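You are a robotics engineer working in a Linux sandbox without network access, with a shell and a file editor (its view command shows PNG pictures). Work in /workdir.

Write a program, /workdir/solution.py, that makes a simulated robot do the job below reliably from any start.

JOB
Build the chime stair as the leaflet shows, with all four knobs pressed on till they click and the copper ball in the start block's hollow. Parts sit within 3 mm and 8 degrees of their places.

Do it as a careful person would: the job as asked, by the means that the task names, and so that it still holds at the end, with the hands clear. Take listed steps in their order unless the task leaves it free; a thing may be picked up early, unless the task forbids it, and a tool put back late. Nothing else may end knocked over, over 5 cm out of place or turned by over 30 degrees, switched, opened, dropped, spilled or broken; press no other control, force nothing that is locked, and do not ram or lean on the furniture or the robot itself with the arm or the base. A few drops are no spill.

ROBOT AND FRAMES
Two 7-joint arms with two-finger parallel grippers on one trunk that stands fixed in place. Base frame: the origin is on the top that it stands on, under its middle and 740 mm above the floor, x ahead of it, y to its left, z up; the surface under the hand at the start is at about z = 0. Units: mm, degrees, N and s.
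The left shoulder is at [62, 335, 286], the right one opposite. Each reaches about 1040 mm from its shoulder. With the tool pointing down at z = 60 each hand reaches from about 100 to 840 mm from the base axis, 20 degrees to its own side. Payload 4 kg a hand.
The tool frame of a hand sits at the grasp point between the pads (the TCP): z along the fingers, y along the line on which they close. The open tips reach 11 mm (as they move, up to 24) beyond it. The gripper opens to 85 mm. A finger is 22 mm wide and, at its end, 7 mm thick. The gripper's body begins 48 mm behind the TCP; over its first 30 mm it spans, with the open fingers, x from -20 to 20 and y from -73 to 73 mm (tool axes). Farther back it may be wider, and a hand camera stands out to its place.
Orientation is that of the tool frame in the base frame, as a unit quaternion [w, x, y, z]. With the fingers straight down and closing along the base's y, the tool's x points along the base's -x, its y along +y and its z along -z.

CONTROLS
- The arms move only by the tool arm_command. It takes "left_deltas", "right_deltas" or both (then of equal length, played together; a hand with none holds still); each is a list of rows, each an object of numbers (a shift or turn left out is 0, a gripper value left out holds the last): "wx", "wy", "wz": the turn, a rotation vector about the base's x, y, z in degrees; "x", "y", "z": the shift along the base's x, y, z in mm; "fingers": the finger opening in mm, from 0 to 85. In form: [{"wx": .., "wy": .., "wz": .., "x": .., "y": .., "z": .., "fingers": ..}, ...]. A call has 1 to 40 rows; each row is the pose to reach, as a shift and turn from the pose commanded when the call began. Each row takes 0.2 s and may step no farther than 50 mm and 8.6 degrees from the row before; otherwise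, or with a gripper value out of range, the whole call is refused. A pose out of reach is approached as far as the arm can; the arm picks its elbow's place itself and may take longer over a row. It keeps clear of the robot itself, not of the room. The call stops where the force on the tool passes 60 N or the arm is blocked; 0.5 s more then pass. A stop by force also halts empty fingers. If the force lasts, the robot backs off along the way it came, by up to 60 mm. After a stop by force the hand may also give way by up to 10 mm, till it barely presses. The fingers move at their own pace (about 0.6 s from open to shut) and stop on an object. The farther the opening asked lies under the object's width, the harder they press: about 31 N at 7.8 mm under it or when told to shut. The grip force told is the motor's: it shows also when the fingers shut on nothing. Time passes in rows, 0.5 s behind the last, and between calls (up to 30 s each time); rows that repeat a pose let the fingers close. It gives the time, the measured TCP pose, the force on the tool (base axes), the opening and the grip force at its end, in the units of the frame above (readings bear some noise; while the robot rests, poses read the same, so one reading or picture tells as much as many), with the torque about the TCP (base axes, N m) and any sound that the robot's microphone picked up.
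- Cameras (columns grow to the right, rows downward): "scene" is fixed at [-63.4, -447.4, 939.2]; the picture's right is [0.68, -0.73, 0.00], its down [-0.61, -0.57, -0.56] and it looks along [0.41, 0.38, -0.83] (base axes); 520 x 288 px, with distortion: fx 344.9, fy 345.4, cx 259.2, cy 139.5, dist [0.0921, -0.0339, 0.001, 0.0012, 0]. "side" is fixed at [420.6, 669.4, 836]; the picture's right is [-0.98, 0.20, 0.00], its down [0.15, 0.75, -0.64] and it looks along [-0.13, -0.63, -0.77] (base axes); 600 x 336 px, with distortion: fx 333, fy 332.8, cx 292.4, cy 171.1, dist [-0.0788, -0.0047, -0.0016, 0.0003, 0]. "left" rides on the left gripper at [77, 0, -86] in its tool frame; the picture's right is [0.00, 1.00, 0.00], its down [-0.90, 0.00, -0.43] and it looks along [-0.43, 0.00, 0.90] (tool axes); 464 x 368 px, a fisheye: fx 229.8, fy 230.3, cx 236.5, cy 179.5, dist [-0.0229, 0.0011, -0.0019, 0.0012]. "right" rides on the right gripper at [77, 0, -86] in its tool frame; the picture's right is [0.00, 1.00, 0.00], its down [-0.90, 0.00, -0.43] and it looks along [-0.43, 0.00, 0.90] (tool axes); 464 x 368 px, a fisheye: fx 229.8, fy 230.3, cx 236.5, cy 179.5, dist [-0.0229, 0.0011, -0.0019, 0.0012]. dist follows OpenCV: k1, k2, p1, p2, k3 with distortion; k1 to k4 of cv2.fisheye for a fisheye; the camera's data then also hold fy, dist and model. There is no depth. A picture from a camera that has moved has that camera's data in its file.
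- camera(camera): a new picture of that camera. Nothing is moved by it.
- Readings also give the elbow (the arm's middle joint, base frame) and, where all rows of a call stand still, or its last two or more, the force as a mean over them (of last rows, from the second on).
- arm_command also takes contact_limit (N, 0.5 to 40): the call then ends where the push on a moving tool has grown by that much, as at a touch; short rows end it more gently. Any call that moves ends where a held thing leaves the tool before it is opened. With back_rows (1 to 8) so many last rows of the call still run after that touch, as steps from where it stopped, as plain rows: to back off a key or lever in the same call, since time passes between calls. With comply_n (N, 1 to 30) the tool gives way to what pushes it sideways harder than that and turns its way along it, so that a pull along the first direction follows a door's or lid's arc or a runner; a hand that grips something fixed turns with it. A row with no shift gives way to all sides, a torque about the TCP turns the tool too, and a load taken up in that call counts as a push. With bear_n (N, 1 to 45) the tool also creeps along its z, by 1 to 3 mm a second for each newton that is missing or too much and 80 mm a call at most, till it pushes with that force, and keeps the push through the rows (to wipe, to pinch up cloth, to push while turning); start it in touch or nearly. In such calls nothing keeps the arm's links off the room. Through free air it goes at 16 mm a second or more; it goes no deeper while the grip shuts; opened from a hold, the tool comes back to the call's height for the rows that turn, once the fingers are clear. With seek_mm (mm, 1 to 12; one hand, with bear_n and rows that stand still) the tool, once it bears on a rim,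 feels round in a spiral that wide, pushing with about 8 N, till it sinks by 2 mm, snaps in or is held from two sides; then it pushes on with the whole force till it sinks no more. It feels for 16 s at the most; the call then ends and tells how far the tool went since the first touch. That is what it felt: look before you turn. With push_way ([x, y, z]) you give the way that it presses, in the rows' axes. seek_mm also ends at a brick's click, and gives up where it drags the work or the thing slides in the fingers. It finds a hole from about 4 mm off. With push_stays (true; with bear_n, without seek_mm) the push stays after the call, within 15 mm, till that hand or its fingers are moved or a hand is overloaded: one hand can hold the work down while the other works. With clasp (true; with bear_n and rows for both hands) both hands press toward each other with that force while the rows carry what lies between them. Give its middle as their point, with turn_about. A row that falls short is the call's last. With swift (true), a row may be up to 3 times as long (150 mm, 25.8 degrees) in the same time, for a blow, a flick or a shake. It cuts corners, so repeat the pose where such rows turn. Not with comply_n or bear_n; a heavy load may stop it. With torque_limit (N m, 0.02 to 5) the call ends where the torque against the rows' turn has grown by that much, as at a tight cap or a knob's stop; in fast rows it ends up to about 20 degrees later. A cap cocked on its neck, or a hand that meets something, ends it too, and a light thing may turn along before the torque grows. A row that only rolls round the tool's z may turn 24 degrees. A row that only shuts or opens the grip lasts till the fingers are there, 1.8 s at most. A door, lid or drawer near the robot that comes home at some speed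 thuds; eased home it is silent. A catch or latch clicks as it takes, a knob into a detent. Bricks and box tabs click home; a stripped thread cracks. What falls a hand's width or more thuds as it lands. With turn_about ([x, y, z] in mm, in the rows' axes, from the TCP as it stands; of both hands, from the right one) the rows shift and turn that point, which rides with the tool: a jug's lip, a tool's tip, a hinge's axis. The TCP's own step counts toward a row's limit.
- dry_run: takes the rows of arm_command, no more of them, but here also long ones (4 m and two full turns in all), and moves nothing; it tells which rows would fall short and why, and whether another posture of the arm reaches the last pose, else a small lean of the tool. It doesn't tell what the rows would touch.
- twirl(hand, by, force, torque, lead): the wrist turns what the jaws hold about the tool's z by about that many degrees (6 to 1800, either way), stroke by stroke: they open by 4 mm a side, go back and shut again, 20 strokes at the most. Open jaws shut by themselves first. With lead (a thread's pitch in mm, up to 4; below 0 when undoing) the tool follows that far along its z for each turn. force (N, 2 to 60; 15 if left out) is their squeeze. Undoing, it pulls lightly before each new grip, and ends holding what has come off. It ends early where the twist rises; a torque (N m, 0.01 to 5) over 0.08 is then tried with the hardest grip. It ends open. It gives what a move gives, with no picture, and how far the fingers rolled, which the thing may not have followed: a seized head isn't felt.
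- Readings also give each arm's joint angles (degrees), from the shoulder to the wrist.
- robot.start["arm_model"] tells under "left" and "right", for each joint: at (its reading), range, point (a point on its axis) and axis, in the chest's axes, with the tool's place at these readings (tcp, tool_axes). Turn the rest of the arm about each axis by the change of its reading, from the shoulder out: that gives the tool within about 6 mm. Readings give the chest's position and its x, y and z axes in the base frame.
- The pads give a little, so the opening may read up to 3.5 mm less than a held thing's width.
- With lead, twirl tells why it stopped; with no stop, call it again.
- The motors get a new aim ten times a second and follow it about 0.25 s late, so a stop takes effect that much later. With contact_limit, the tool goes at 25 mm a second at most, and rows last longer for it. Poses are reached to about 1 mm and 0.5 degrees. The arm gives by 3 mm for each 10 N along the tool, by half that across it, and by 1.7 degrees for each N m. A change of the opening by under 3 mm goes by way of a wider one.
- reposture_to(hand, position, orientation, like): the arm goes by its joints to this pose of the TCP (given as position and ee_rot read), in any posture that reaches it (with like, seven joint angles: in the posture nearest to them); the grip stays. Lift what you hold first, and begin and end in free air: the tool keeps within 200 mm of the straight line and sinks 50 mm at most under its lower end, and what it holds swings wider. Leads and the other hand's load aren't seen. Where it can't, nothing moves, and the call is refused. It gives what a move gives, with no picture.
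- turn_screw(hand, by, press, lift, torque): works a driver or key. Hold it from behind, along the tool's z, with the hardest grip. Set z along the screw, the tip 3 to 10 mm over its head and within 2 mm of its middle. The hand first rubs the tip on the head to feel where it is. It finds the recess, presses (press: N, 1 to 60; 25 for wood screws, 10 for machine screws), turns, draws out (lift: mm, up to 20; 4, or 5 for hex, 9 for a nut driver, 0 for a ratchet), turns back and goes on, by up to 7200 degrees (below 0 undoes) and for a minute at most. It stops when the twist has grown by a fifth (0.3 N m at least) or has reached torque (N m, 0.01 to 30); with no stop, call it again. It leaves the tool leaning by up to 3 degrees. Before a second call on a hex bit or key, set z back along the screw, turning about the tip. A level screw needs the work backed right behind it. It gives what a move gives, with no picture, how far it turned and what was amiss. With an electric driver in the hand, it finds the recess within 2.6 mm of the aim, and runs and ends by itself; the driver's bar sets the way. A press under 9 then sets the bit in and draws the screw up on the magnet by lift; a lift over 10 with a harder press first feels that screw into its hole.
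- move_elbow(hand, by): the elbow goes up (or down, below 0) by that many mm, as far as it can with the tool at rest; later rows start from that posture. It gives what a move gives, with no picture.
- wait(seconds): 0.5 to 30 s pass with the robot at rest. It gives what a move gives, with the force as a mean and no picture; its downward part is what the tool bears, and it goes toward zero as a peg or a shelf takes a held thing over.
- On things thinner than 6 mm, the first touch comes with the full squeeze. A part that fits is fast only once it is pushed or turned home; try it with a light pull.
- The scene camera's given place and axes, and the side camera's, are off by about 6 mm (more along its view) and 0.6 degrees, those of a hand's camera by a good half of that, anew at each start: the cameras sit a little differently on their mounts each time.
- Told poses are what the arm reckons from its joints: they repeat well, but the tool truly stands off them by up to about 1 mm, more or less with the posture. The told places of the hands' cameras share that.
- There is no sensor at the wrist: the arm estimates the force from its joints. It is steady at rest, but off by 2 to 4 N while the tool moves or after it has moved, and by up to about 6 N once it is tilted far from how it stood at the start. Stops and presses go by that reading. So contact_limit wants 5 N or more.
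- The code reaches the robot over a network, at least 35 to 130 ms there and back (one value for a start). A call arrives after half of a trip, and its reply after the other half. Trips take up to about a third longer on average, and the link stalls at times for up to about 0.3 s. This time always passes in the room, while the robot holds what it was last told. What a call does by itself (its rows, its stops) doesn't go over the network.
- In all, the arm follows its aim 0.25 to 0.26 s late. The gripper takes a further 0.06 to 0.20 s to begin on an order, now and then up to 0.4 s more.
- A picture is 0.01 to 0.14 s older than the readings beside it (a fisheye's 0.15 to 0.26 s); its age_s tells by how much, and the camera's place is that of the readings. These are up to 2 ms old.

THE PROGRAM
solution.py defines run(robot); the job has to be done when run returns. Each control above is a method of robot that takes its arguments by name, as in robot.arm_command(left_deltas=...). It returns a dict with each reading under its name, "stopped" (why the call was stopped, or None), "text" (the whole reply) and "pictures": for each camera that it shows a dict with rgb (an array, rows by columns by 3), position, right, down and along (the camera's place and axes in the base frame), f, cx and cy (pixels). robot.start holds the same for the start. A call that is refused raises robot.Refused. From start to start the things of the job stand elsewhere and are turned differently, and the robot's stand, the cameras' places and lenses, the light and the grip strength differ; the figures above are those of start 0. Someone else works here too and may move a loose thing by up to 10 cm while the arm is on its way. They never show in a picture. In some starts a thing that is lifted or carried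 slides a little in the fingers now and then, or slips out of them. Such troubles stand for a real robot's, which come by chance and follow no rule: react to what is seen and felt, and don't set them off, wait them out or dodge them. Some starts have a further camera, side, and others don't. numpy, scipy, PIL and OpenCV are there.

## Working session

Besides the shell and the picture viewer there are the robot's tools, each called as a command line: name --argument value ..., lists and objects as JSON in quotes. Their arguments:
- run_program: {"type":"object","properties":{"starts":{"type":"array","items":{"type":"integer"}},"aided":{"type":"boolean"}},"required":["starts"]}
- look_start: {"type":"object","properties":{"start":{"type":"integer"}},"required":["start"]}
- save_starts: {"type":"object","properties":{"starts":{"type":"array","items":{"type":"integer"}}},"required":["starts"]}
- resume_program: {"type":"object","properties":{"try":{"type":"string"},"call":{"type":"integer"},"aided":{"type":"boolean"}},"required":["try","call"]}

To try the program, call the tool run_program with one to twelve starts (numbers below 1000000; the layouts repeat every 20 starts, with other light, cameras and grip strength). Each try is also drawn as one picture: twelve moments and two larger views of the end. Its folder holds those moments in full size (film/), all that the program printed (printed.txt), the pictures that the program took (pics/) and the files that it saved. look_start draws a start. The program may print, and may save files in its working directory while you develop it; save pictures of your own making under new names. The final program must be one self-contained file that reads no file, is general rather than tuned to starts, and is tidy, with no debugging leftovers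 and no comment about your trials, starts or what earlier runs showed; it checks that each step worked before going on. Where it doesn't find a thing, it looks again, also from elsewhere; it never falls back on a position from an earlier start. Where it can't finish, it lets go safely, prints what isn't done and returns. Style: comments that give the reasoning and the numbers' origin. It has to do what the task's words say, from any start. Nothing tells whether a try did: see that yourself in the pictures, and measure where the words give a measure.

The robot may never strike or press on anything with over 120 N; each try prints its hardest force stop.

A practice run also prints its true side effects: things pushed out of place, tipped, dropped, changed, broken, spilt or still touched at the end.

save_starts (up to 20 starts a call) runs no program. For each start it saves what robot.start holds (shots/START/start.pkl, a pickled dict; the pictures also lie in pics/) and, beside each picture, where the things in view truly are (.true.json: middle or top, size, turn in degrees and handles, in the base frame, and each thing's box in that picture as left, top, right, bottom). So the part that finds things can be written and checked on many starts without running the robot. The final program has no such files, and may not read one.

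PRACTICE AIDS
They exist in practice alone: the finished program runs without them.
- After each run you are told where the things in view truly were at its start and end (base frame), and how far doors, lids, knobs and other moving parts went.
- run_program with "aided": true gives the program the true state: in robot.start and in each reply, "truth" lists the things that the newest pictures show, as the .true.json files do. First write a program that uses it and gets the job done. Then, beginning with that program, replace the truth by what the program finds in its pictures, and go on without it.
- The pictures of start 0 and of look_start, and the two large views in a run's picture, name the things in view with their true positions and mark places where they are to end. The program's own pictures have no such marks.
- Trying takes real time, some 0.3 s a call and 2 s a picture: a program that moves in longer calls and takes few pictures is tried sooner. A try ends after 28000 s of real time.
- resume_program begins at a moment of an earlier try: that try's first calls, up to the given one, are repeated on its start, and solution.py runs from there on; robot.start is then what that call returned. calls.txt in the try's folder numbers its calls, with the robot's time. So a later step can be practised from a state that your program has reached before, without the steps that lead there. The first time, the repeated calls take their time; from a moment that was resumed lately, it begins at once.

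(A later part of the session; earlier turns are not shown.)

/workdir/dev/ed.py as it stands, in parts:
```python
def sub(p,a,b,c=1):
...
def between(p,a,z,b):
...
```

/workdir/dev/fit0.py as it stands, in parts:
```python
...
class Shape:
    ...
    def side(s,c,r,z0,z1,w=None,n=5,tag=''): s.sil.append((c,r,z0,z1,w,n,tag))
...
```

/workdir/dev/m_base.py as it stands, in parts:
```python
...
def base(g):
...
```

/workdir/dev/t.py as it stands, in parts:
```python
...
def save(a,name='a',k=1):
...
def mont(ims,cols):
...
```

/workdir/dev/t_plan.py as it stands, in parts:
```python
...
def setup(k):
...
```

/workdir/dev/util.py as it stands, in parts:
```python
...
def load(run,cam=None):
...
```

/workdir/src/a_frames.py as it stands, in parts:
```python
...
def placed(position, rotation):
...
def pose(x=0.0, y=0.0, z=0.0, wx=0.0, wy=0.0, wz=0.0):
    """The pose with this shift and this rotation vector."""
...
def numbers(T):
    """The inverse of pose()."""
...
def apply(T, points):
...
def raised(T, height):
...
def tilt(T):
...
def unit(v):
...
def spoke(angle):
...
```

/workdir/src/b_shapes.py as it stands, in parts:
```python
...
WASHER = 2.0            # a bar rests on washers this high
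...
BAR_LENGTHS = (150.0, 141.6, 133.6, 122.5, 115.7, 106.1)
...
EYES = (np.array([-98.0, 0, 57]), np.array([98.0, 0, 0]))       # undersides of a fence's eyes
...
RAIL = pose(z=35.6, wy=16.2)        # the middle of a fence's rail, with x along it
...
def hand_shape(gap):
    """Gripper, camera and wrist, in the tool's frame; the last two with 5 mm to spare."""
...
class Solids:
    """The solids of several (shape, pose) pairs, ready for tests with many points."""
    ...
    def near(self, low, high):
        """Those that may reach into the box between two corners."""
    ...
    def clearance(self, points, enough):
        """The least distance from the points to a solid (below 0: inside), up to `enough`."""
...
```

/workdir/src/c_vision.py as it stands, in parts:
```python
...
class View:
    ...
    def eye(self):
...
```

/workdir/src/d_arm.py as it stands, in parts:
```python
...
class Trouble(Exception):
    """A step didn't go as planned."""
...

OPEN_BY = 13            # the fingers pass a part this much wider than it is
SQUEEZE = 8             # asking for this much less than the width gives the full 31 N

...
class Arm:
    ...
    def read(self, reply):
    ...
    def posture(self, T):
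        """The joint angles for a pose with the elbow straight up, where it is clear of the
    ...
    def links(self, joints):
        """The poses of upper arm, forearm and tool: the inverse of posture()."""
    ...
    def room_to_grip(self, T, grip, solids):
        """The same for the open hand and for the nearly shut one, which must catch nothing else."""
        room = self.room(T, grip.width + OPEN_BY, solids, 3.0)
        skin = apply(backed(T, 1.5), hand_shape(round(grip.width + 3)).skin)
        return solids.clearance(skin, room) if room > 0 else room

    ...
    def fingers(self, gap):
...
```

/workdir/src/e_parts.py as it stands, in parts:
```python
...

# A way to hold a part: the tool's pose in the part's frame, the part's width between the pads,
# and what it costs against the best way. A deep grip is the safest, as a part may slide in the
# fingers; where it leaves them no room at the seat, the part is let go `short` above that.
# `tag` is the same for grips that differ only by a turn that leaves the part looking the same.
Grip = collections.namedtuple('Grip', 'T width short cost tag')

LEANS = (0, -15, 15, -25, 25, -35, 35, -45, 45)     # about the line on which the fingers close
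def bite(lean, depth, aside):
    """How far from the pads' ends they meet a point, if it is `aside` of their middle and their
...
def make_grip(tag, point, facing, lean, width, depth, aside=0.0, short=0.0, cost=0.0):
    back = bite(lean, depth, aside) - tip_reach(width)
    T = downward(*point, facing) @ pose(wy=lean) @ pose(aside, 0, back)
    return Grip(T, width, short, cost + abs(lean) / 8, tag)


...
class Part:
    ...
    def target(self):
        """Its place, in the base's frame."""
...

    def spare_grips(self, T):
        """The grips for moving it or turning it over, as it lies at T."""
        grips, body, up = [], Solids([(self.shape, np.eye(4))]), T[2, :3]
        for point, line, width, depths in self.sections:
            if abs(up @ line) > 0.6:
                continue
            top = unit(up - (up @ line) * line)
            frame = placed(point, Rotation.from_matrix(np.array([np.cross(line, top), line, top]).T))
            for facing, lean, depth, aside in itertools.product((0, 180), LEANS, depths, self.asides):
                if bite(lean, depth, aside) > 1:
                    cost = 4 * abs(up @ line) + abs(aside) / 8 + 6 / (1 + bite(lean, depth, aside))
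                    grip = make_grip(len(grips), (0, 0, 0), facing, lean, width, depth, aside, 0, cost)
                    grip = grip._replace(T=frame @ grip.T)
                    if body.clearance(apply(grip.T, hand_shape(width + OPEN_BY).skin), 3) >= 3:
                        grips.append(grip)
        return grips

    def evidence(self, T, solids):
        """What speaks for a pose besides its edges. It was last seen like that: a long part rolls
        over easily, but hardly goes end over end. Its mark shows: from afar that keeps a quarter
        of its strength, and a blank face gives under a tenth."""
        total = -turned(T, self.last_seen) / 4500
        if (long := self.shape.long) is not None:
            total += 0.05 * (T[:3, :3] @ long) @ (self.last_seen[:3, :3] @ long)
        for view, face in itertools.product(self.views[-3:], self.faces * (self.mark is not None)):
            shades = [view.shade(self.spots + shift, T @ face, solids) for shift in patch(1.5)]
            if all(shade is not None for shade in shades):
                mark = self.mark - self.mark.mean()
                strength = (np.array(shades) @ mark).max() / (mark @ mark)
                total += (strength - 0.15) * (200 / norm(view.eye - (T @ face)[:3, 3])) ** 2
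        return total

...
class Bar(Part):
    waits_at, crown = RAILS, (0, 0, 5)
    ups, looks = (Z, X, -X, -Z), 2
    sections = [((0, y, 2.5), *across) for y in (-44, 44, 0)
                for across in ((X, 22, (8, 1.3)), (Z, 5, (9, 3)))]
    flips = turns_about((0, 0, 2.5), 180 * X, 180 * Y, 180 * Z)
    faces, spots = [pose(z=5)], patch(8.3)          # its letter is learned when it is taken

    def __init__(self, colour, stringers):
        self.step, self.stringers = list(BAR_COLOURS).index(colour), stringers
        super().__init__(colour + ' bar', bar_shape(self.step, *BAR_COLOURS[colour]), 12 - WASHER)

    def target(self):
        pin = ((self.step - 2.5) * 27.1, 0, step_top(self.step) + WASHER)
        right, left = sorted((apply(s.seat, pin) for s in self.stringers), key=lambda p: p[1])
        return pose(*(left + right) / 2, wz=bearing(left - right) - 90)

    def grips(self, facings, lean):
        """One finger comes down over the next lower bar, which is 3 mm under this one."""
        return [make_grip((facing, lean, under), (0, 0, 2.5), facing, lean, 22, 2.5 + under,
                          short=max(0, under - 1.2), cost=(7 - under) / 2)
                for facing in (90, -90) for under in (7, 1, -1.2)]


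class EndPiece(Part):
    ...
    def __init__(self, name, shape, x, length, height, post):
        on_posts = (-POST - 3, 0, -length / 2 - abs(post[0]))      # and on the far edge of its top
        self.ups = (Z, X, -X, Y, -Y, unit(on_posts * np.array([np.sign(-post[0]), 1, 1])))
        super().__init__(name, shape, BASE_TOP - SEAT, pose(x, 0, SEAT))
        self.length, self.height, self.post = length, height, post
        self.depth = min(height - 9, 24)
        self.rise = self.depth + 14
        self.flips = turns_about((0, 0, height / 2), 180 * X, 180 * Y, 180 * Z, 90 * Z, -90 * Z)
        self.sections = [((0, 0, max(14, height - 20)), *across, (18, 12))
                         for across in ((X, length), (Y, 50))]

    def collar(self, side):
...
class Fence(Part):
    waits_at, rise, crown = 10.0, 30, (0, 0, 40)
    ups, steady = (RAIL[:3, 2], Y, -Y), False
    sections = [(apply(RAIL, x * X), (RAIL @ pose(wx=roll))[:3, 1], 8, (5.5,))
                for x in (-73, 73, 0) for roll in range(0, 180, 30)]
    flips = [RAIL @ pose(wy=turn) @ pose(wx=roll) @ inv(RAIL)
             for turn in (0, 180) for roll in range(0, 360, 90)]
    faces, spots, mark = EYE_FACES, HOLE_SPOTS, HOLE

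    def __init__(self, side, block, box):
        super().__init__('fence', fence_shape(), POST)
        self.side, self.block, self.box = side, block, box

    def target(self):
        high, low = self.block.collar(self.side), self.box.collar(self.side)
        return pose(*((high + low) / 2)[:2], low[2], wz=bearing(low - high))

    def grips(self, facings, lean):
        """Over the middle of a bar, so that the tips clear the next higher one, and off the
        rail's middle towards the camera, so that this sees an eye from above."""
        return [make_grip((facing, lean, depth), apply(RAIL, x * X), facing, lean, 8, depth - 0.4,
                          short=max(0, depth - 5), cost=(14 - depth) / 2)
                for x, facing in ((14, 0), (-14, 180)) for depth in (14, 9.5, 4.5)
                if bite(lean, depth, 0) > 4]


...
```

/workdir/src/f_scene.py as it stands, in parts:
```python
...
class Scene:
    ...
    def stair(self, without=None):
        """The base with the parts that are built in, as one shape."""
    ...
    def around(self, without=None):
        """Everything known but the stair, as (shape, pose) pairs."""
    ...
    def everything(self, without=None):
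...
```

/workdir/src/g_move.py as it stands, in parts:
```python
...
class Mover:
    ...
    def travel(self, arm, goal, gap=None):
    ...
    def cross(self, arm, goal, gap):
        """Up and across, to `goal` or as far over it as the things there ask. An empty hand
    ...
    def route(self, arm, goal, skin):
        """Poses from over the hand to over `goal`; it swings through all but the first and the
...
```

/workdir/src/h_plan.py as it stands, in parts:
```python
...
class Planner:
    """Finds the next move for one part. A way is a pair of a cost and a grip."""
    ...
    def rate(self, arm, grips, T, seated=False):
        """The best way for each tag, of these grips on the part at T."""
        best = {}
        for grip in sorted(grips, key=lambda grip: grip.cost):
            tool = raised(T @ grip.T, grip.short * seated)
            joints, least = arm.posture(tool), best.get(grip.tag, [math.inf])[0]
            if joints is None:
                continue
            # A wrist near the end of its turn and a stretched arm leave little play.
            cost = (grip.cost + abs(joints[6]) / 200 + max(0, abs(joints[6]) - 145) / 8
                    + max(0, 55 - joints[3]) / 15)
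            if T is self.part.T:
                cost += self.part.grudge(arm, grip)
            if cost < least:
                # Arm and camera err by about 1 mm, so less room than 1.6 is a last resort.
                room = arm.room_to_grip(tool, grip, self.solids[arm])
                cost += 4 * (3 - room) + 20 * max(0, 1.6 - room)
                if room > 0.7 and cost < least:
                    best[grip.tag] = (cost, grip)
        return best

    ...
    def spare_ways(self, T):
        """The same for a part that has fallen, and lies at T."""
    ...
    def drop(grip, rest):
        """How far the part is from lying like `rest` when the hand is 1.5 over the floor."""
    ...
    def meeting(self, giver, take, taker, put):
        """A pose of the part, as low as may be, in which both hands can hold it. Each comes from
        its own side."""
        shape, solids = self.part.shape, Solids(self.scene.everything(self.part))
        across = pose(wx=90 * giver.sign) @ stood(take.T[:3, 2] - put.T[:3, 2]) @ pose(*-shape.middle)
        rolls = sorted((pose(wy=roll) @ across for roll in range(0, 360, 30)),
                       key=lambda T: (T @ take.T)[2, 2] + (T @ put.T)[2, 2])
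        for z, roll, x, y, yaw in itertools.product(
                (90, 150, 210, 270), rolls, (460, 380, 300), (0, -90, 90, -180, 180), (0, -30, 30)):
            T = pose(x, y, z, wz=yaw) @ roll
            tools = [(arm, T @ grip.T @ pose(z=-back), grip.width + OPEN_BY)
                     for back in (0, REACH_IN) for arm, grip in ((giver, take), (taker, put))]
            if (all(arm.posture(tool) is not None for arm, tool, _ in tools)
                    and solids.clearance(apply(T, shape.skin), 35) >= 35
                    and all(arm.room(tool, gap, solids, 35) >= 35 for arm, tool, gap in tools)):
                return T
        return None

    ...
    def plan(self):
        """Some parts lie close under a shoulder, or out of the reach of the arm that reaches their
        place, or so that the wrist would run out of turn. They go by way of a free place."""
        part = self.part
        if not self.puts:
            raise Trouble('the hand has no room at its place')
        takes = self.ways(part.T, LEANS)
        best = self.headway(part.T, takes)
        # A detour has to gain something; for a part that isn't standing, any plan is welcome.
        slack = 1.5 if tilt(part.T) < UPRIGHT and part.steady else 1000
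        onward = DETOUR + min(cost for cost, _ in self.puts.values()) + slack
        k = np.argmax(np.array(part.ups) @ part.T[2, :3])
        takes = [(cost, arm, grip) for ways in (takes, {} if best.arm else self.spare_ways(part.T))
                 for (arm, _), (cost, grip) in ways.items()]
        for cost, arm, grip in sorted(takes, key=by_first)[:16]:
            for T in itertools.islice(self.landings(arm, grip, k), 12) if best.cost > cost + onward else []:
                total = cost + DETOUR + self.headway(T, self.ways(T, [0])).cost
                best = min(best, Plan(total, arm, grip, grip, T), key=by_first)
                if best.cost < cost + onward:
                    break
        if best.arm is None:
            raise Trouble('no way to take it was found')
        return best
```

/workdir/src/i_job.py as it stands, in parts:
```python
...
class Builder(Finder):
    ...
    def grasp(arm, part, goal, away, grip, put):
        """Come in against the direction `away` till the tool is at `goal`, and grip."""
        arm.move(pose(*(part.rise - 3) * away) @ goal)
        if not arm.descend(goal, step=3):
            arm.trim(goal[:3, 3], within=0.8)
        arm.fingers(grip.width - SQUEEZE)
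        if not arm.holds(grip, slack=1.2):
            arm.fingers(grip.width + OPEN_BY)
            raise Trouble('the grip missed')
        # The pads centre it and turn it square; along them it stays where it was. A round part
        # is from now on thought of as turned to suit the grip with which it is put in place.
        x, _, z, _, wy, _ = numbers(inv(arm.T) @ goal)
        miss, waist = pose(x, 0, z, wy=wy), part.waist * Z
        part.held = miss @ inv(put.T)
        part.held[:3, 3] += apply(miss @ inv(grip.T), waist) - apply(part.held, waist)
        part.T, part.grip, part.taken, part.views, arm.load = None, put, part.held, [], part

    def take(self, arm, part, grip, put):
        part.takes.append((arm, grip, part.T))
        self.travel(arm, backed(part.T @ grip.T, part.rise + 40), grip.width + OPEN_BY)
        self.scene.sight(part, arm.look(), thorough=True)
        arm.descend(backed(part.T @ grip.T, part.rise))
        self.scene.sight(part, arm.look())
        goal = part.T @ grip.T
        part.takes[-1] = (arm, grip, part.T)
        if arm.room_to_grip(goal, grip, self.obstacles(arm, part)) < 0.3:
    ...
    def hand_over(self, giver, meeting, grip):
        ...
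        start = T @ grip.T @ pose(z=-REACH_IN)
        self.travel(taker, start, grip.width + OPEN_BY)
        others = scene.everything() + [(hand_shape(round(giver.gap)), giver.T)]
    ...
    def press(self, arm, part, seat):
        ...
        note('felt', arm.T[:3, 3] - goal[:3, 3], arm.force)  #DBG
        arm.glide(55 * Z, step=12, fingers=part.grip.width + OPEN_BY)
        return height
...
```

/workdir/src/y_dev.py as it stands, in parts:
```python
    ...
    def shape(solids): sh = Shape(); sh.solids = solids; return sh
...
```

```bash
cd /workdir; cat > dev/t_drop.py <<'EOF'
# t_drop.py SEED N parts...: drop parts (MuJoCo, my own shapes) at a random point of their route; then plan with perfect execution
import sys; ARGS=sys.argv[1:]; sys.argv=['x']
exec(open('/workdir/dev/t_plan.py').read().split("if __name__")[0])
import mujoco, os
def geoms(shape,T,extra=''):
    out=''
    for S,h in shape.solids:
        W=T@S; x,y,z,w=Rotation.from_matrix(W[:3,:3]).as_quat()
        out+='<geom type="box" size="%f %f %f" pos="%f %f %f" quat="%f %f %f %f" %s/>'%(*np.maximum(h,.3)/1e3,*W[:3,3]/1e3,w,x,y,z,extra)
    return out
def body_geoms(p):
    if isinstance(p,Ball): return '<geom type="sphere" size=".00635" pos="0 0 .00635" density="8900" condim="6" friction=".6 .0005 .0002"/>'
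    if isinstance(p,Knob): return '<geom type="cylinder" size=".0075 .0065" pos="0 0 .0065" condim="6" friction=".6 .0005 .0002"/>'
    if isinstance(p,Fence):
        a,b=apply(RAIL,[(-95,0,0),(95,0,0)])/1e3
        return '<geom type="capsule" size=".004" fromto="%f %f %f %f %f %f"/>'%(*a,*b)+''.join('<geom type="cylinder" size=".007 .007" pos="%f %f %f"/>'%tuple((e+7*Z)/1e3) for e in EYES)
    return geoms(p.shape,np.eye(4))
def fall(sc,p,T,v,rng):
    x,y,z,w=Rotation.from_matrix(T[:3,:3]).as_quat()
    xml='<mujoco><option timestep="0.0005" cone="elliptic"/><default><geom friction=".6" solref="0.004 %f"/></default><worldbody>'%rng.uniform(.35,1)
    xml+=''.join(geoms(s,W) for s,W in sc.everything(p))
    xml+='<body pos="%f %f %f" quat="%f %f %f %f"><freejoint/>%s</body></worldbody></mujoco>'%(*T[:3,3]/1e3,w,x,y,z,body_geoms(p))
    m=mujoco.MjModel.from_xml_string(xml); d=mujoco.MjData(m); d.qvel[:3]=v/1e3; d.qvel[3:]=rng.normal(0,1.2,3)
    for i in range(12):
        mujoco.mj_step(m,d,1000)
        if np.abs(d.qvel[:3]).max()<1e-3 and np.abs(d.qvel[3:]).max()<.05: break
    q=d.qpos; return placed(q[:3]*1e3,Rotation.from_quat([*q[4:7],q[3]]))
def prepared(lay,k):
    b=setup(lay); sc=b.scene
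    for p in sc.parts[:k]: p.takes=[(None,None,p.T)]; p.seat=p.target(); p.T=None
    return b
def dropped(lay,k,rng):
    b=prepared(lay,k); sc=b.scene; p=sc.parts[k]
    if p.T is None: p.T=sc.parts[13].takes[0][2]
    if p.T is None: return None
    p.last_seen=p.T; pl=Planner(b,p).plan(); arm=pl.arm; T0=p.T
    arm.T=raised(T0@pl.take.T,16); arm.gap=pl.take.width; p.held=inv(pl.take.T); p.grip=pl.take; p.T=None; arm.load=p; arm.parked=False
    goal=pl.place@pl.take.T if pl.place is not None else raised(sc.base@p.target(),p.lead+20)@pl.put.T
    skin=np.vstack([hand_shape(round(arm.gap)).skin,apply(p.held,p.shape.skin)])
    R=[arm.T]+b.route(arm,goal,skin); Q=[arm.posture(T) for T in R]
    tr=[arm.links(q)[2] for a,c in zip(Q,Q[1:]) for q in np.linspace(a,c,10,endpoint=False)]
    L=np.cumsum([norm(a[:3,3]-c[:3,3])+1e-6 for a,c in zip(tr,tr[1:])]); i=min(np.searchsorted(L,rng.uniform(0,L[-1])),len(tr)-2)
    T=tr[i]@p.held; v=unit(tr[i+1][:3,3]-tr[i][:3,3])*rng.uniform(0,120); arm.load=None
    T=raised(T,-min(12,max(0,Solids(sc.everything(p)).clearance(apply(T,p.shape.skin),14)-2)))
    return dict(lay=lay,k=k,T0=T0,last=T,T=fall(sc,p,T,v,rng))
def case(c):
    b=prepared(c['lay'],c['k']); p=b.scene.parts[c['k']]; p.takes=[(None,Grip(pose(z=999),0,0,0,0),c['T0'])]; p.T=p.last_seen=c['T']; p.strayed=p.sure=True
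    return b,p
def chain(c):
    b,p=case(c); sc=b.scene; m=apply(p.T,p.shape.middle); flat=min(np.degrees(np.arccos(np.clip(unit(np.array(p.ups))@p.T[2,:3],-1,1))))
    out='%d %s tilt%d off%d (%d,%d,%d) base(%d,%d):'%(c['lay'],p.name,round(tilt(p.T)),flat,*m,*apply(inv(sc.base),m)[:2]); ok=False
    for _ in range(6):
        t=time.time()
        try: pl=Planner(b,p).plan()
        except Trouble as e: out+=' FAIL %s %.0fs'%(e,time.time()-t); break
        tool=p.T@pl.take.T; out+=' | %s%.0f lean%d %.0fs'%(pl.arm.side[0],pl.cost,180-tilt(tool),time.time()-t)
        if pl.meeting is not None: out+=' MEET'
        if pl.place is None: ok=True; break
        p.T=p.last_seen=pl.place; out+=' ->tilt%d'%round(tilt(p.T))
    else: out+=' ENDLESS'
    return ok,out
def draw(placed,centre,az,el=50,k=1.6,size=360):
    im=np.full((size,size,3),235,np.uint8); d=-(spoke(az)*math.cos(math.radians(el))+Z*math.sin(math.radians(el))); r=unit(np.cross(d,Z)); u=np.cross(d,r); zb=np.full((size,size),1e9)
    gy,gx=np.mgrid[:size,:size]; O=centre+((gx-size/2)/k)[...,None]*r+((gy-size/2)/k)[...,None]*u
    for (s,T),col in placed:
        S=Solids([(s,T)])
        for c,A,h in zip(*S.near(centre-220,centre+220)):
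            if h.max()>400 and h.min()>100: continue
            o=(O-c)@A; w=d@A+1e-9; a,b_=(-h-o)/w,(h-o)/w; en=np.minimum(a,b_); t=en.max(2); hit=(t<np.maximum(a,b_).min(2))&(t<zb)
            if hit.any(): zb[hit]=t[hit]; im[hit]=np.array(col)*(.55+.45*np.abs(A.T@unit(np.array([.3,.5,1])))[en.argmax(2)[hit]])[:,None]
    return im
def picture(c,az=200,extra=(),**kw):
    b,p=case(c); sc=b.scene
    return draw([(e,(200,200,200)) for e in sc.fixtures[:1]+sc.trays]+[(e,(150,150,230)) for e in sc.around(p)[1:] if not any(e[0] is t[0] for t in sc.trays)]+[((sc.stair(),sc.base),(230,190,130)),((p.shape,p.T),(255,60,60))]+list(extra),apply(p.T,p.shape.middle),az,**kw)
if __name__=='__main__' and ARGS and ARGS[0]=='make':
    seed,n=int(ARGS[1]),int(ARGS[2]); rng=np.random.default_rng(seed); C=[]
    for it in range(n):
        for k in range(17):
            try: c=dropped(int(rng.integers(20)),k,rng)
            except Trouble as e: print('skip',k,e); continue
            if c: C.append(c)
        pickle.dump(C,open(f'/workdir/dev/falls{seed}.pkl','wb')); print(it,len(C),flush=True)
if __name__=='__main__' and ARGS and ARGS[0]=='plan':
    C=pickle.load(open(f'/workdir/dev/falls{ARGS[1]}.pkl','rb')); ids=[int(a) for a in ARGS[2:]] or range(len(C))
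    for i in ids:
        ok,out=chain(C[i]); print(i,out,flush=True)
EOF
export OMP_NUM_THREADS=1 OPENBLAS_NUM_THREADS=1; time python3 dev/t_drop.py make 1 1; timeout 300 python3 dev/t_drop.py plan 1
```

```text
0 17
0 9 stringer tilt0 off0 (254,146,59) base(0,-52): | r1 lean0 0s
1 10 stringer tilt5 off4 (462,402,48) base(-213,117): | l1 lean4 0s
2 9 purple bar tilt0 off0 (306,328,20) base(45,-236): | l13 lean14 1s
3 15 blue bar tilt41 off41 (290,152,40) base(44,59): | l49 lean36 1s ->tilt0 | r10 lean0 1s
4 5 green bar tilt23 off23 (266,225,19) base(-280,-3): | r12 lean34 1s ->tilt0 | r1 lean0 1s
5 10 yellow bar tilt48 off42 (334,248,81) base(-51,1): FAIL no way to take it was found 0s
6 7 orange bar tilt5 off4 (426,122,11) base(-74,-153): | l9 lean4 1s
7 1 red bar tilt1 off1 (335,180,14) base(-188,6): | l2 lean1 0s
8 17 start block tilt68 off27 (509,-273,46) base(-206,57): FAIL no way to take it was found 1s
9 3 end box tilt0 off0 (257,-234,28) base(-28,264): | r10 lean14 2s ->tilt0 | l3 lean0 0s
10 19 ball tilt65 off65 (340,-481,10) base(371,6): FAIL no way to take it was found 2s
11 5 fence tilt1 off14 (271,-93,68) base(38,1): | l9 lean13 1s
12 19 fence tilt164 off89 (447,-139,8) base(27,106): FAIL no way to take it was found 2s
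13 16 knob tilt0 off0 (184,-93,6) base(35,197): | l1 lean0 5s
14 14 knob tilt0 off0 (180,-223,6) base(104,189): | l1 lean0 5s
15 3 knob tilt0 off0 (164,-111,6) base(68,143): | l1 lean0 9s
16 1 knob tilt0 off0 (292,-222,10) base(216,-29): | r7 lean15 22s
real	1m1.169s
user	1m0.957s
sys	0m0.085s
```

```bash
cd /workdir; export OMP_NUM_THREADS=1 OPENBLAS_NUM_THREADS=1; (nohup python3 dev/t_drop.py make 2 12 > /tmp/mk2.txt 2>&1 &) ; cat > /tmp/v.py <<'EOF'
import sys; ids=[int(a) for a in sys.argv[2:]]; seed=sys.argv[1]; sys.argv=['x']
exec(open('/workdir/dev/t_drop.py').read())
C=pickle.load(open(f'/workdir/dev/falls{seed}.pkl','rb')); ims=[]
for i in ids:
    im=picture(C[i],size=300,k=1.2); cv2.putText(im,str(i),(4,16),0,.6,(255,0,255),2); ims.append(im)
save(mont(ims,4))
EOF
cp /tmp/v.py dev/v_drop.py; python3 dev/v_drop.py 1 3 5 8 10 11 12 4 6
```

```text
(no output)
```

View /workdir/pics/a.png

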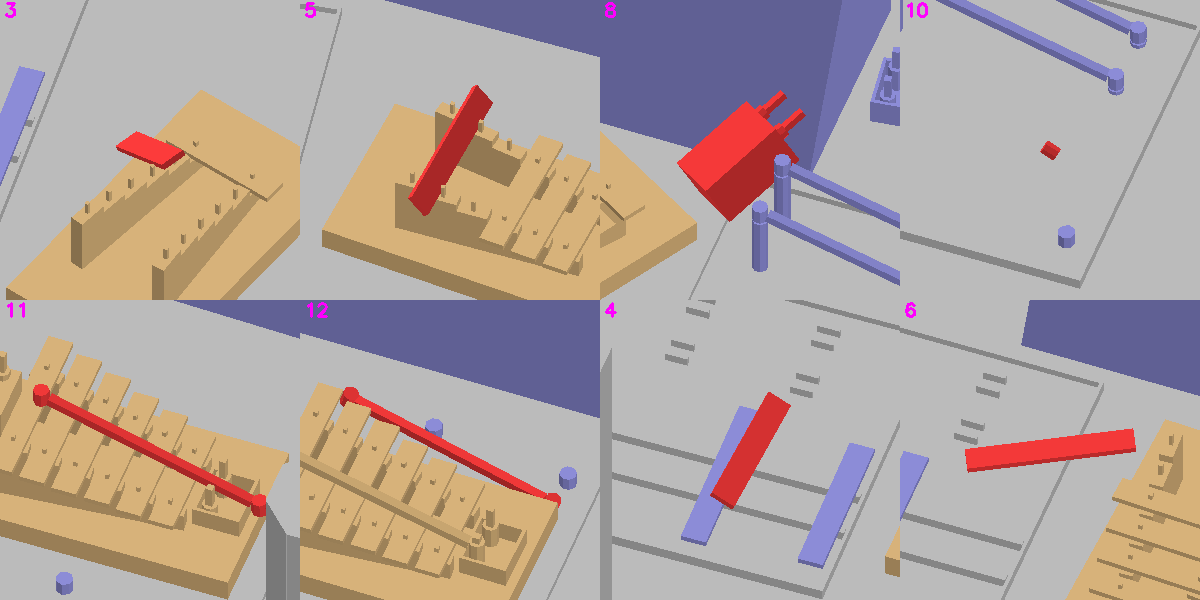

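```bash
cd /workdir
export OMP_NUM_THREADS=1 OPENBLAS_NUM_THREADS=1
python3 - <<'EOF'
import re
s=open('/workdir/dev/t_drop.py').read()
s=s.replace("p.T=p.last_seen=c['T']; p.strayed=p.sure=True","p.T=p.last_seen=c['T'] if not isinstance(p,Ball) else pose(*apply(c['T'],6.35*Z)-6.35*Z); p.strayed=p.sure=True")
open('/workdir/dev/t_drop.py','w').write(s)
EOF
sleep 500; cat /tmp/mk2.txt
```

```text
0 17
1 34
2 51
3 68
4 85
5 102
6 119
7 136
8 153
```

```bash
cd /workdir; export OMP_NUM_THREADS=1 OPENBLAS_NUM_THREADS=1; cp dev/falls2.pkl dev/falls3.pkl; (nohup python3 dev/t_drop.py plan 3 > /tmp/pl3.txt 2>&1 &); sleep 560; cat /tmp/mk2.txt | tail -1; wc -l /tmp/pl3.txt; grep -c FAIL /tmp/pl3.txt; grep "FAIL\|ENDL" /tmp/pl3.txt | cut -c1-150
```

```text
11 204
92 /tmp/pl3.txt
16
5 9 yellow bar tilt37 off37 (241,120,71) base(-1,-23): FAIL no way to take it was found 0s
6 4 orange bar tilt180 off0 (295,5,24) base(-110,-24): FAIL no way to take it was found 1s
20 7 blue bar tilt41 off40 (308,-17,61) base(36,-6): FAIL no way to take it was found 0s
33 5 knob tilt148 off32 (316,-199,9) base(144,46): FAIL no way to take it was found 19s
37 12 blue bar tilt32 off32 (292,148,8) base(17,-125): FAIL no way to take it was found 1s
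38 19 green bar tilt0 off0 (264,235,15) base(-343,-82): FAIL no way to take it was found 1s
39 5 yellow bar tilt144 off36 (256,113,8) base(-168,-13): FAIL no way to take it was found 2s
40 6 orange bar tilt0 off0 (359,106,2) base(-160,21): FAIL no way to take it was found 1s
54 5 blue bar tilt47 off43 (282,-57,65) base(2,12): FAIL no way to take it was found 0s
59 7 start block tilt104 off22 (513,7,35) base(-166,-42): FAIL no way to take it was found 0s
62 12 fence tilt145 off76 (327,49,75) base(-1,-22): FAIL no way to take it was found 1s
74 19 orange bar tilt180 off0 (339,64,2) base(-174,-4): FAIL no way to take it was found 1s
80 6 fence tilt163 off86 (440,-105,8) base(57,87): FAIL no way to take it was found 1s
83 11 knob tilt90 off5 (301,17,11) base(28,173): | r22 lean35 9s ->tilt0 FAIL no way to take it was found 116s
84 8 knob tilt180 off0 (291,83,53) base(72,-4): FAIL no way to take it was found 19s
88 17 blue bar tilt0 off0 (370,-8,2) base(49,-98): FAIL no way to take it was found 1s
```

```bash
cd /workdir; export OMP_NUM_THREADS=1 OPENBLAS_NUM_THREADS=1; python3 dev/v_drop.py 3 5 6 20 33 37 38 39 40 54 59 62 74 80 83 84 88
```

```text
(no output)
```

View /workdir/pics/a.png

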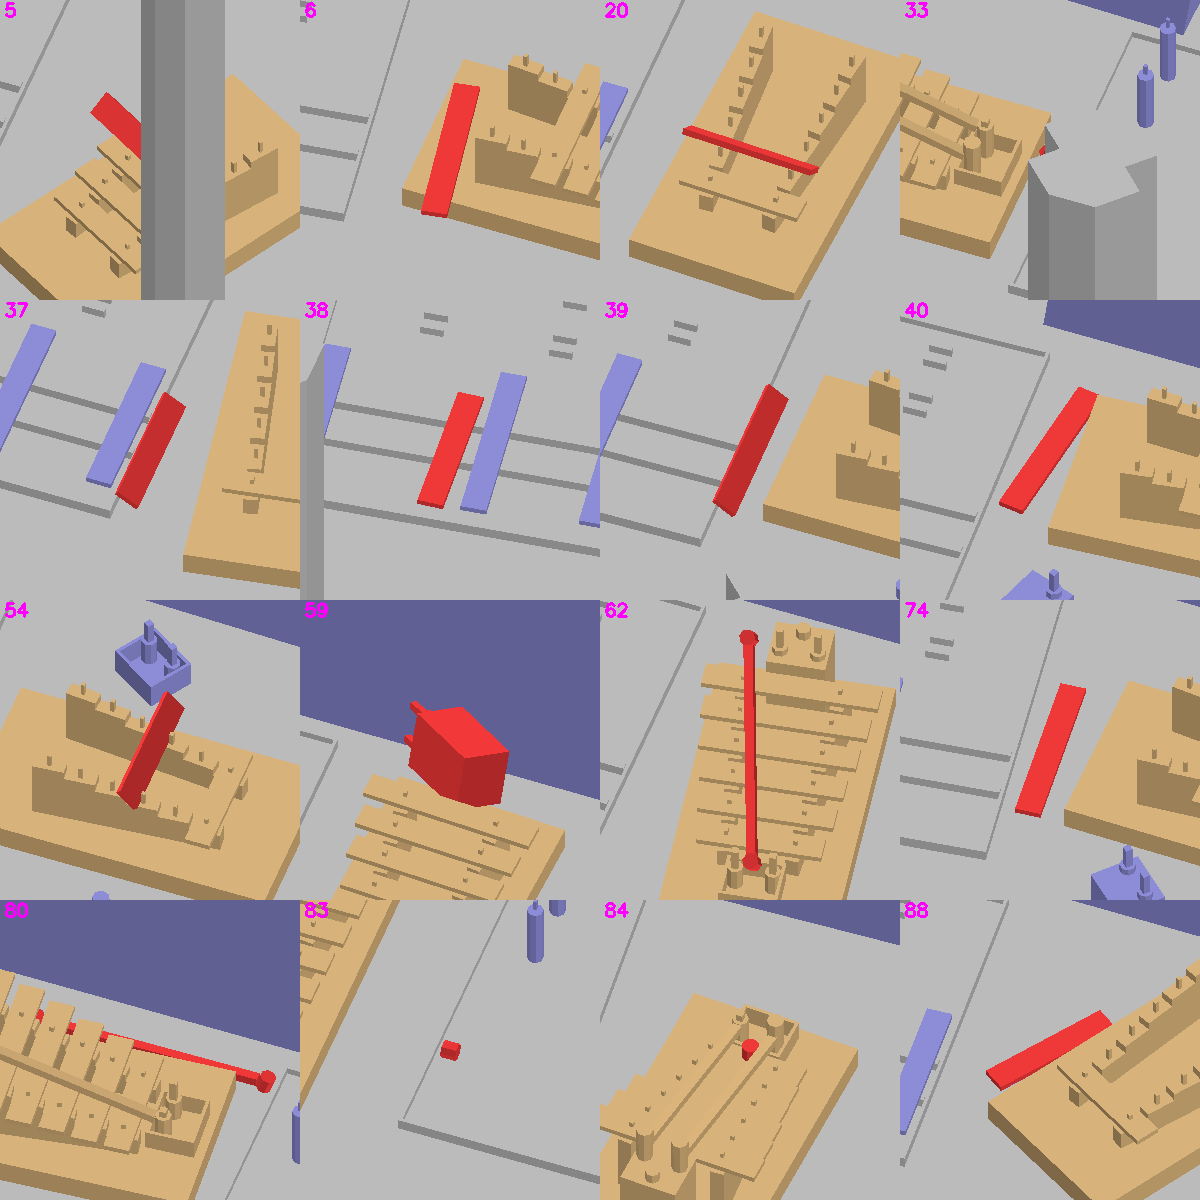

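```bash
cd /workdir; pkill -f "t_drop.py plan"; cp -r src dev/src_v5; export OMP_NUM_THREADS=1 OPENBLAS_NUM_THREADS=1
python3 - <<'EOF'
exec(open('/workdir/dev/ed.py').read())
sub('d_arm.py',"""OPEN_BY = 13            # the fingers pass a part this much wider than it is
""","""OPEN_BY = 13            # the fingers pass a part this much wider than it is,
TIGHT = 6               # or only this much, where there is no room for that
""")
sub('d_arm.py',"room = self.room(T, grip.width + OPEN_BY, solids, 3.0)","room = self.room(T, grip.gap, solids, 3.0)")
sub('e_parts.py',"""the part's width between the pads,
# and what it costs against the best way.""","""the part's width between the pads,
# their opening as they pass it, and what it costs against the best way.""")
sub('e_parts.py',"'T width short cost tag')","'T width gap short cost tag')")
sub('e_parts.py',"return Grip(T, width, short, cost + abs(lean) / 8, tag)","return Grip(T, width, width + OPEN_BY, short, cost + abs(lean) / 8, tag)")
between('e_parts.py',"    def spare_grips(self, T):","    def evidence(",'''    def spare_grips(self, T):
        """The grips for moving it or turning it over, as it lies at T. One that is far from its
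        middle lets it swing, and one that closes aslant brings the hand close to the table."""
        grips, body, up = [], Solids([(self.shape, np.eye(4))]), T[2, :3]
        for k, (point, line, width, depths) in enumerate(self.sections):
            if abs(up @ line) > 0.75:
                continue
            top = unit(up - (up @ line) * line)
            frame = placed(point, Rotation.from_matrix(np.array([np.cross(line, top), line, top]).T))
            cost = 4 * abs(up @ line) + (norm(point - self.shape.middle) / 50) ** 2
            for facing, lean, depth, aside in itertools.product((0, 180), LEANS, depths, self.asides):
                if (held := bite(lean, depth, aside)) > 1:
                    grip = make_grip((k, facing, lean, aside), (0, 0, 0), facing, lean, width, depth,
                                     aside, cost=cost + abs(aside) / 8 + 6 / (1 + held))
                    grip = grip._replace(T=frame @ grip.T)
                    if body.clearance(apply(grip.T, hand_shape(grip.gap).skin), 3) >= 3:
                        grips.append(grip)
        return grips

''')
sub('e_parts.py',"""    sections = [((0, y, 2.5), *across) for y in (-44, 44, 0)
                for across in ((X, 22, (8, 1.3)), (Z, 5, (9, 3)))]
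""","")
sub('e_parts.py',"""BAR_COLOURS[colour]), 12 - WASHER)
""","""BAR_COLOURS[colour]), 12 - WASHER)
        end = BAR_LENGTHS[self.step] / 2 - 3
        self.sections = [((0, y, 2.5), *across) for y in np.linspace(-end, end, 9)
                         for across in ((X, 22, (8, 4, 1.3)), (Z, 5, (9, 3)))]
""")
sub('e_parts.py',"""        self.sections = [((0, 0, max(14, height - 20)), *across, (18, 12))
                         for across in ((X, length), (Y, 50))]
""","""        self.sections = [((0, 0, z), *across, (18, 12, 4)) for z in np.arange(14, height - 5, 22)
                         for across in ((X, length), (Y, 50))]
""")
sub('e_parts.py',"""                for x in (-73, 73, 0) for roll in range(0, 180, 30)]
""","""                for x in (-73, -50, -25, 0, 25, 50, 73) for roll in range(0, 180, 30)]
    sections += [(eye + 7 * Z, line, 14, (5.5, 3)) for eye in EYES for line in (Y, Z)]
""")
sub('h_plan.py',"""            if cost < least:
                # Arm and camera err by about 1 mm, so less room than 1.6 is a last resort.
                room = arm.room_to_grip(tool, grip, self.solids[arm])
                cost += 4 * (3 - room) + 20 * max(0, 1.6 - room)
                if room > 0.7 and cost < least:
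                    best[grip.tag] = (cost, grip)
""","""            tight = [] if seated else [(cost + 10, grip._replace(gap=grip.width + TIGHT))]
            for cost, grip in [(cost, grip), *tight]:
                if cost < least:
                    # Arm and camera err by about 1 mm, so less room than 1.6 is a last resort.
                    room = arm.room_to_grip(tool, grip, self.solids[arm])
                    cost += 4 * (3 - room) + 20 * max(0, 1.6 - room)
                    if room > 0.7 and cost < least:
                        best[grip.tag], least = (cost, grip), cost
""")
sub('h_plan.py',"""        k = np.argmax(np.array(part.ups) @ part.T[2, :3])
        takes = [(cost, arm, grip) for ways in (takes, {} if best.arm else self.spare_ways(part.T))
                 for (arm, _), (cost, grip) in ways.items()]
        for cost, arm, grip in sorted(takes, key=by_first)[:16]:
""","""        takes = [(cost + tilt(rest) / 30, arm, grip, k)
                 for ways in (takes, {} if best.arm else self.spare_ways(part.T))
                 for (arm, _), (cost, grip) in ways.items()
                 for k, rest in enumerate(part.rests) if self.drop(grip, rest) < 9]
        for cost, arm, grip, k in sorted(takes, key=by_first)[:24]:
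""")
sub('i_job.py',"""            arm.fingers(grip.width + OPEN_BY)
            raise Trouble('the grip missed')""","""            arm.fingers(grip.gap)
            raise Trouble('the grip missed')""")
sub('i_job.py',"part.rise + 40), grip.width + OPEN_BY)","part.rise + 40), grip.gap)")
sub('i_job.py',"self.travel(taker, start, grip.width + OPEN_BY)","self.travel(taker, start, grip.gap)")
sub('i_job.py',"fingers=part.grip.width + OPEN_BY)","fingers=part.grip.gap)")
sub('h_plan.py',"pose(z=-back), grip.width + OPEN_BY)","pose(z=-back), grip.width + OPEN_BY)")
s=open('/workdir/dev/t_drop.py').read().replace("Grip(pose(z=999),0,0,0,0)","Grip(pose(z=999),0,0,0,0,0)"); open('/workdir/dev/t_drop.py','w').write(s)
EOF
grep -c . /tmp/pl3.txt; F=$(grep "FAIL\|ENDL" /tmp/pl3.txt | cut -d' ' -f1 | tr '\n' ' '); echo $F; echo $F > /tmp/F3
set -- $F; A=""; B=""; i=0; for x in $F; do if [ $((i%2)) = 0 ]; then A="$A $x"; else B="$B $x"; fi; i=$((i+1)); done
(timeout 550 python3 dev/t_drop.py plan 3 $A > /tmp/a.txt 2>&1 &) ; timeout 550 python3 dev/t_drop.py plan 3 $B > /tmp/b.txt 2>&1; sleep 5; sort -n /tmp/a.txt /tmp/b.txt | cut -c1-190
```

```text
101
5 6 20 33 37 38 39 40 54 59 62 74 80 83 84 88
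5 9 yellow bar tilt37 off37 (241,120,71) base(-1,-23): | r39 lean49 5s ->tilt0 | l10 lean0 1s
6 4 orange bar tilt180 off0 (295,5,24) base(-110,-24): | r10 lean0 4s MEET
20 7 blue bar tilt41 off40 (308,-17,61) base(36,-6): | l18 lean51 6s MEET
33 5 knob tilt148 off32 (316,-199,9) base(144,46): FAIL no way to take it was found 27s
37 12 blue bar tilt32 off32 (292,148,8) base(17,-125): FAIL no way to take it was found 7s
38 19 green bar tilt0 off0 (264,235,15) base(-343,-82): | r20 lean0 3s ->tilt0 | r1 lean0 1s
39 5 yellow bar tilt144 off36 (256,113,8) base(-168,-13): FAIL no way to take it was found 10s
40 6 orange bar tilt0 off0 (359,106,2) base(-160,21): FAIL no way to take it was found 2s
54 5 blue bar tilt47 off43 (282,-57,65) base(2,12): | l12 lean45 5s MEET
59 7 start block tilt104 off22 (513,7,35) base(-166,-42): | r24 lean17 4s ->tilt90 | r14 lean25 1s ->tilt0 | r1 lean0 0s
62 12 fence tilt145 off76 (327,49,75) base(-1,-22): | l29 lean20 5s MEET
74 19 orange bar tilt180 off0 (339,64,2) base(-174,-4): | l34 lean0 3s MEET
80 6 fence tilt163 off86 (440,-105,8) base(57,87): FAIL no way to take it was found 5s
83 11 knob tilt90 off5 (301,17,11) base(28,173): | r22 lean35 10s ->tilt0 FAIL no way to take it was found 180s
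84 8 knob tilt180 off0 (291,83,53) base(72,-4): FAIL no way to take it was found 27s
88 17 blue bar tilt0 off0 (370,-8,2) base(49,-98): FAIL no way to take it was found 3s
```

```bash
cd /workdir; export OMP_NUM_THREADS=1 OPENBLAS_NUM_THREADS=1; cat > /tmp/d.py <<'EOF'
import sys; sys.argv=['x']
exec(open('/workdir/dev/t_drop.py').read())
C=pickle.load(open('/workdir/dev/falls3.pkl','rb'))
b,p=case(C[83]); sc=b.scene; print(numbers(sc.base)); P=Planner(b,p); print({(k[0].side,k[1]):round(v[0],1) for k,v in P.puts.items()})
pl=P.plan(); print(numbers(pl.place)); p.T=p.last_seen=pl.place
P=Planner(b,p); takes=P.ways(p.T,LEANS); print({(k[0].side,k[1]):round(v[0],1) for k,v in takes.items()})
EOF
python3 /tmp/d.py
```

```text
[330. 191.   0.   0.   0. 180.]
{('left', (7.5, 0, -15)): np.float64(3.1), ('left', (7.5, -4, -15)): np.float64(3.7), ('left', (7.5, -5.5, -15)): np.float64(3.8), ('left', (7.5, -7, -15)): np.float64(4.0), ('left', (4.5, 0, -15)): np.float64(4.4), ('left', (7.5, 4, -15)): np.float64(4.6), ('left', (4.5, -4, -15)): np.float64(4.9), ('left', (7.5, 5.5, -15)): np.float64(5.1), ('left', (4.5, -5.5, -15)): np.float64(5.1), ('left', (4.5, -7, -15)): np.float64(5.3), ('left', (7.5, 7, -15)): np.float64(5.7), ('left', (4.5, 4, -15)): np.float64(5.9), ('left', (4.5, 5.5, -15)): np.float64(6.4), ('left', (1.0, -4, -15)): np.float64(6.5), ('left', (1.0, -5.5, -15)): np.float64(6.7), ('left', (1.0, -7, -15)): np.float64(6.9), ('left', (4.5, 7, -15)): np.float64(7.0), ('left', (7.5, 0, 15)): np.float64(3.8), ('left', (7.5, 4, 15)): np.float64(4.3), ('left', (7.5, 5.5, 15)): np.float64(4.7), ('left', (7.5, 7, 15)): np.float64(6.0), ('left', (4.5, 0, 15)): np.float64(5.1), ('left', (7.5, -4, 15)): np.float64(5.2), ('left', (4.5, 4, 15)): np.float64(5.6), ('left', (7.5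, -5.5, 15)): np.float64(5.8), ('left', (4.5, 5.5, 15)): np.float64(5.8), ('left', (4.5, 7, 15)): np.float64(6.0), ('left', (7.5, -7, 15)): np.float64(6.3), ('left', (4.5, -4, 15)): np.float64(6.6), ('left', (4.5, -5.5, 15)): np.float64(7.1), ('left', (1.0, 4, 15)): np.float64(7.2), ('left', (1.0, 5.5, 15)): np.float64(7.4), ('left', (1.0, 7, 15)): np.float64(7.6), ('left', (4.5, -7, 15)): np.float64(7.7), ('right', (7.5, 0, 0)): np.float64(0.4), ('right', (7.5, -4, 0)): np.float64(1.4), ('right', (7.5, 4, 0)): np.float64(1.4), ('right', (4.5, 0, 0)): np.float64(1.4), ('right', (7.5, -5.5, 0)): np.float64(1.7), ('right', (7.5, 5.5, 0)): np.float64(1.7), ('right', (7.5, -7, 0)): np.float64(2.1), ('right', (7.5, 7, 0)): np.float64(2.1), ('right', (4.5, -4, 0)): np.float64(2.4), ('right', (4.5, 4, 0)): np.float64(2.4), ('right', (4.5, -5.5, 0)): np.float64(2.7), ('right', (4.5, 5.5, 0)): np.float64(2.7), ('right', (1.0, 0, 0)): np.float64(2.9), ('right', (4.5, -7, 0)): np.float64(3.1), ('right', (4.5, 7, 0)): np.float64(3.1), ('right', (1.0, -4, 0)): np.float64(3.9), ('right', (1.0, 4, 0)): np.float64(3.9), ('right', (1.0, -5.5, 0)): np.float64(4.2), ('right', (1.0, 5.5, 0)): np.float64(4.2), ('right', (1.0, -7, 0)): np.float64(4.6), ('right', (1.0, 7, 0)): np.float64(4.6), ('right', (7.5, 0, -15)): np.float64(3.3), ('right', (7.5, -4, -15)): np.float64(3.8), ('right', (7.5, -5.5, -15)): np.float64(3.9), ('right', (7.5, -7, -15)): np.float64(4.2), ('right', (4.5, 0, -15)): np.float64(4.5), ('right', (7.5, 4, -15)): np.float64(4.8), ('right', (4.5, -4, -15)): np.float64(5.0), ('right', (7.5, 5.5, -15)): np.float64(5.3), ('right', (4.5, -5.5, -15)): np.float64(5.2), ('right', (4.5, -7, -15)): np.float64(5.4), ('right', (7.5, 7, -15)): np.float64(5.9), ('right', (4.5, 4, -15)):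 np.float64(6.1), ('right', (4.5, 5.5, -15)): np.float64(6.6), ('right', (1.0, -4, -15)): np.float64(6.5), ('right', (1.0, -5.5, -15)): np.float64(6.7), ('right', (1.0, -7, -15)): np.float64(6.9), ('right', (4.5, 7, -15)): np.float64(7.2), ('right', (7.5, 0, 15)): np.float64(3.1), ('right', (7.5, 4, 15)): np.float64(3.7), ('right', (7.5, 5.5, 15)): np.float64(4.0), ('right', (7.5, 7, 15)): np.float64(4.2), ('right', (4.5, 0, 15)): np.float64(4.5), ('right', (7.5, -4, 15)): np.float64(4.6), ('right', (4.5, 4, 15)): np.float64(5.0), ('right', (7.5, -5.5, 15)): np.float64(5.1), ('right', (4.5, 5.5, 15)): np.float64(5.2), ('right', (4.5, 7, 15)): np.float64(5.4), ('right', (7.5, -7, 15)): np.float64(5.7), ('right', (4.5, -4, 15)): np.float64(5.9), ('right', (4.5, -5.5, 15)): np.float64(6.5), ('right', (1.0, 4, 15)): np.float64(6.6), ('right', (1.0, 5.5, 15)): np.float64(6.8), ('right', (1.0, 7, 15)): np.float64(7.0), ('right', (4.5, -7, 15)): np.float64(7.0)}
[367.47 484.47   4.    -0.     0.    60.  ]
{('left', (7.5, 0, 0)): np.float64(0.0), ('left', (7.5, -4, 0)): np.float64(1.0), ('left', (7.5, 4, 0)): np.float64(1.0), ('left', (4.5, 0, 0)): np.float64(1.3), ('left', (7.5, -5.5, 0)): np.float64(1.4), ('left', (7.5, 5.5, 0)): np.float64(1.4), ('left', (7.5, -7, 0)): np.float64(1.8), ('left', (7.5, 7, 0)): np.float64(1.8), ('left', (4.5, -4, 0)): np.float64(2.3), ('left', (4.5, 4, 0)): np.float64(2.3), ('left', (4.5, -5.5, 0)): np.float64(2.7), ('left', (4.5, 5.5, 0)): np.float64(2.7), ('left', (1.0, 0, 0)): np.float64(2.9), ('left', (4.5, -7, 0)): np.float64(3.1), ('left', (4.5, 7, 0)): np.float64(3.1), ('left', (1.0, -4, 0)): np.float64(3.9), ('left', (1.0, 4, 0)): np.float64(3.9), ('left', (1.0, -5.5, 0)): np.float64(4.2), ('left', (1.0, 5.5, 0)): np.float64(4.2), ('left',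 (1.0, -7, 0)): np.float64(4.6), ('left', (1.0, 7, 0)): np.float64(4.6), ('right', (7.5, -7, -35)): np.float64(8.6), ('right', (7.5, -5.5, -35)): np.float64(8.6), ('right', (7.5, -4, -35)): np.float64(8.6), ('right', (7.5, 0, -35)): np.float64(8.7), ('right', (4.5, -7, -35)): np.float64(10.1), ('right', (4.5, -5.5, -35)): np.float64(10.1), ('right', (4.5, -4, -35)): np.float64(10.1), ('right', (7.5, 4, -35)): np.float64(10.8), ('right', (7.5, -7, -45)): np.float64(8.4), ('right', (7.5, -5.5, -45)): np.float64(8.7), ('right', (7.5, -4, -45)): np.float64(8.9), ('right', (7.5, 0, -45)): np.float64(9.6), ('right', (4.5, -7, -45)): np.float64(10.2), ('right', (4.5, -5.5, -45)): np.float64(10.4), ('right', (4.5, -4, -45)): np.float64(10.7)}
```

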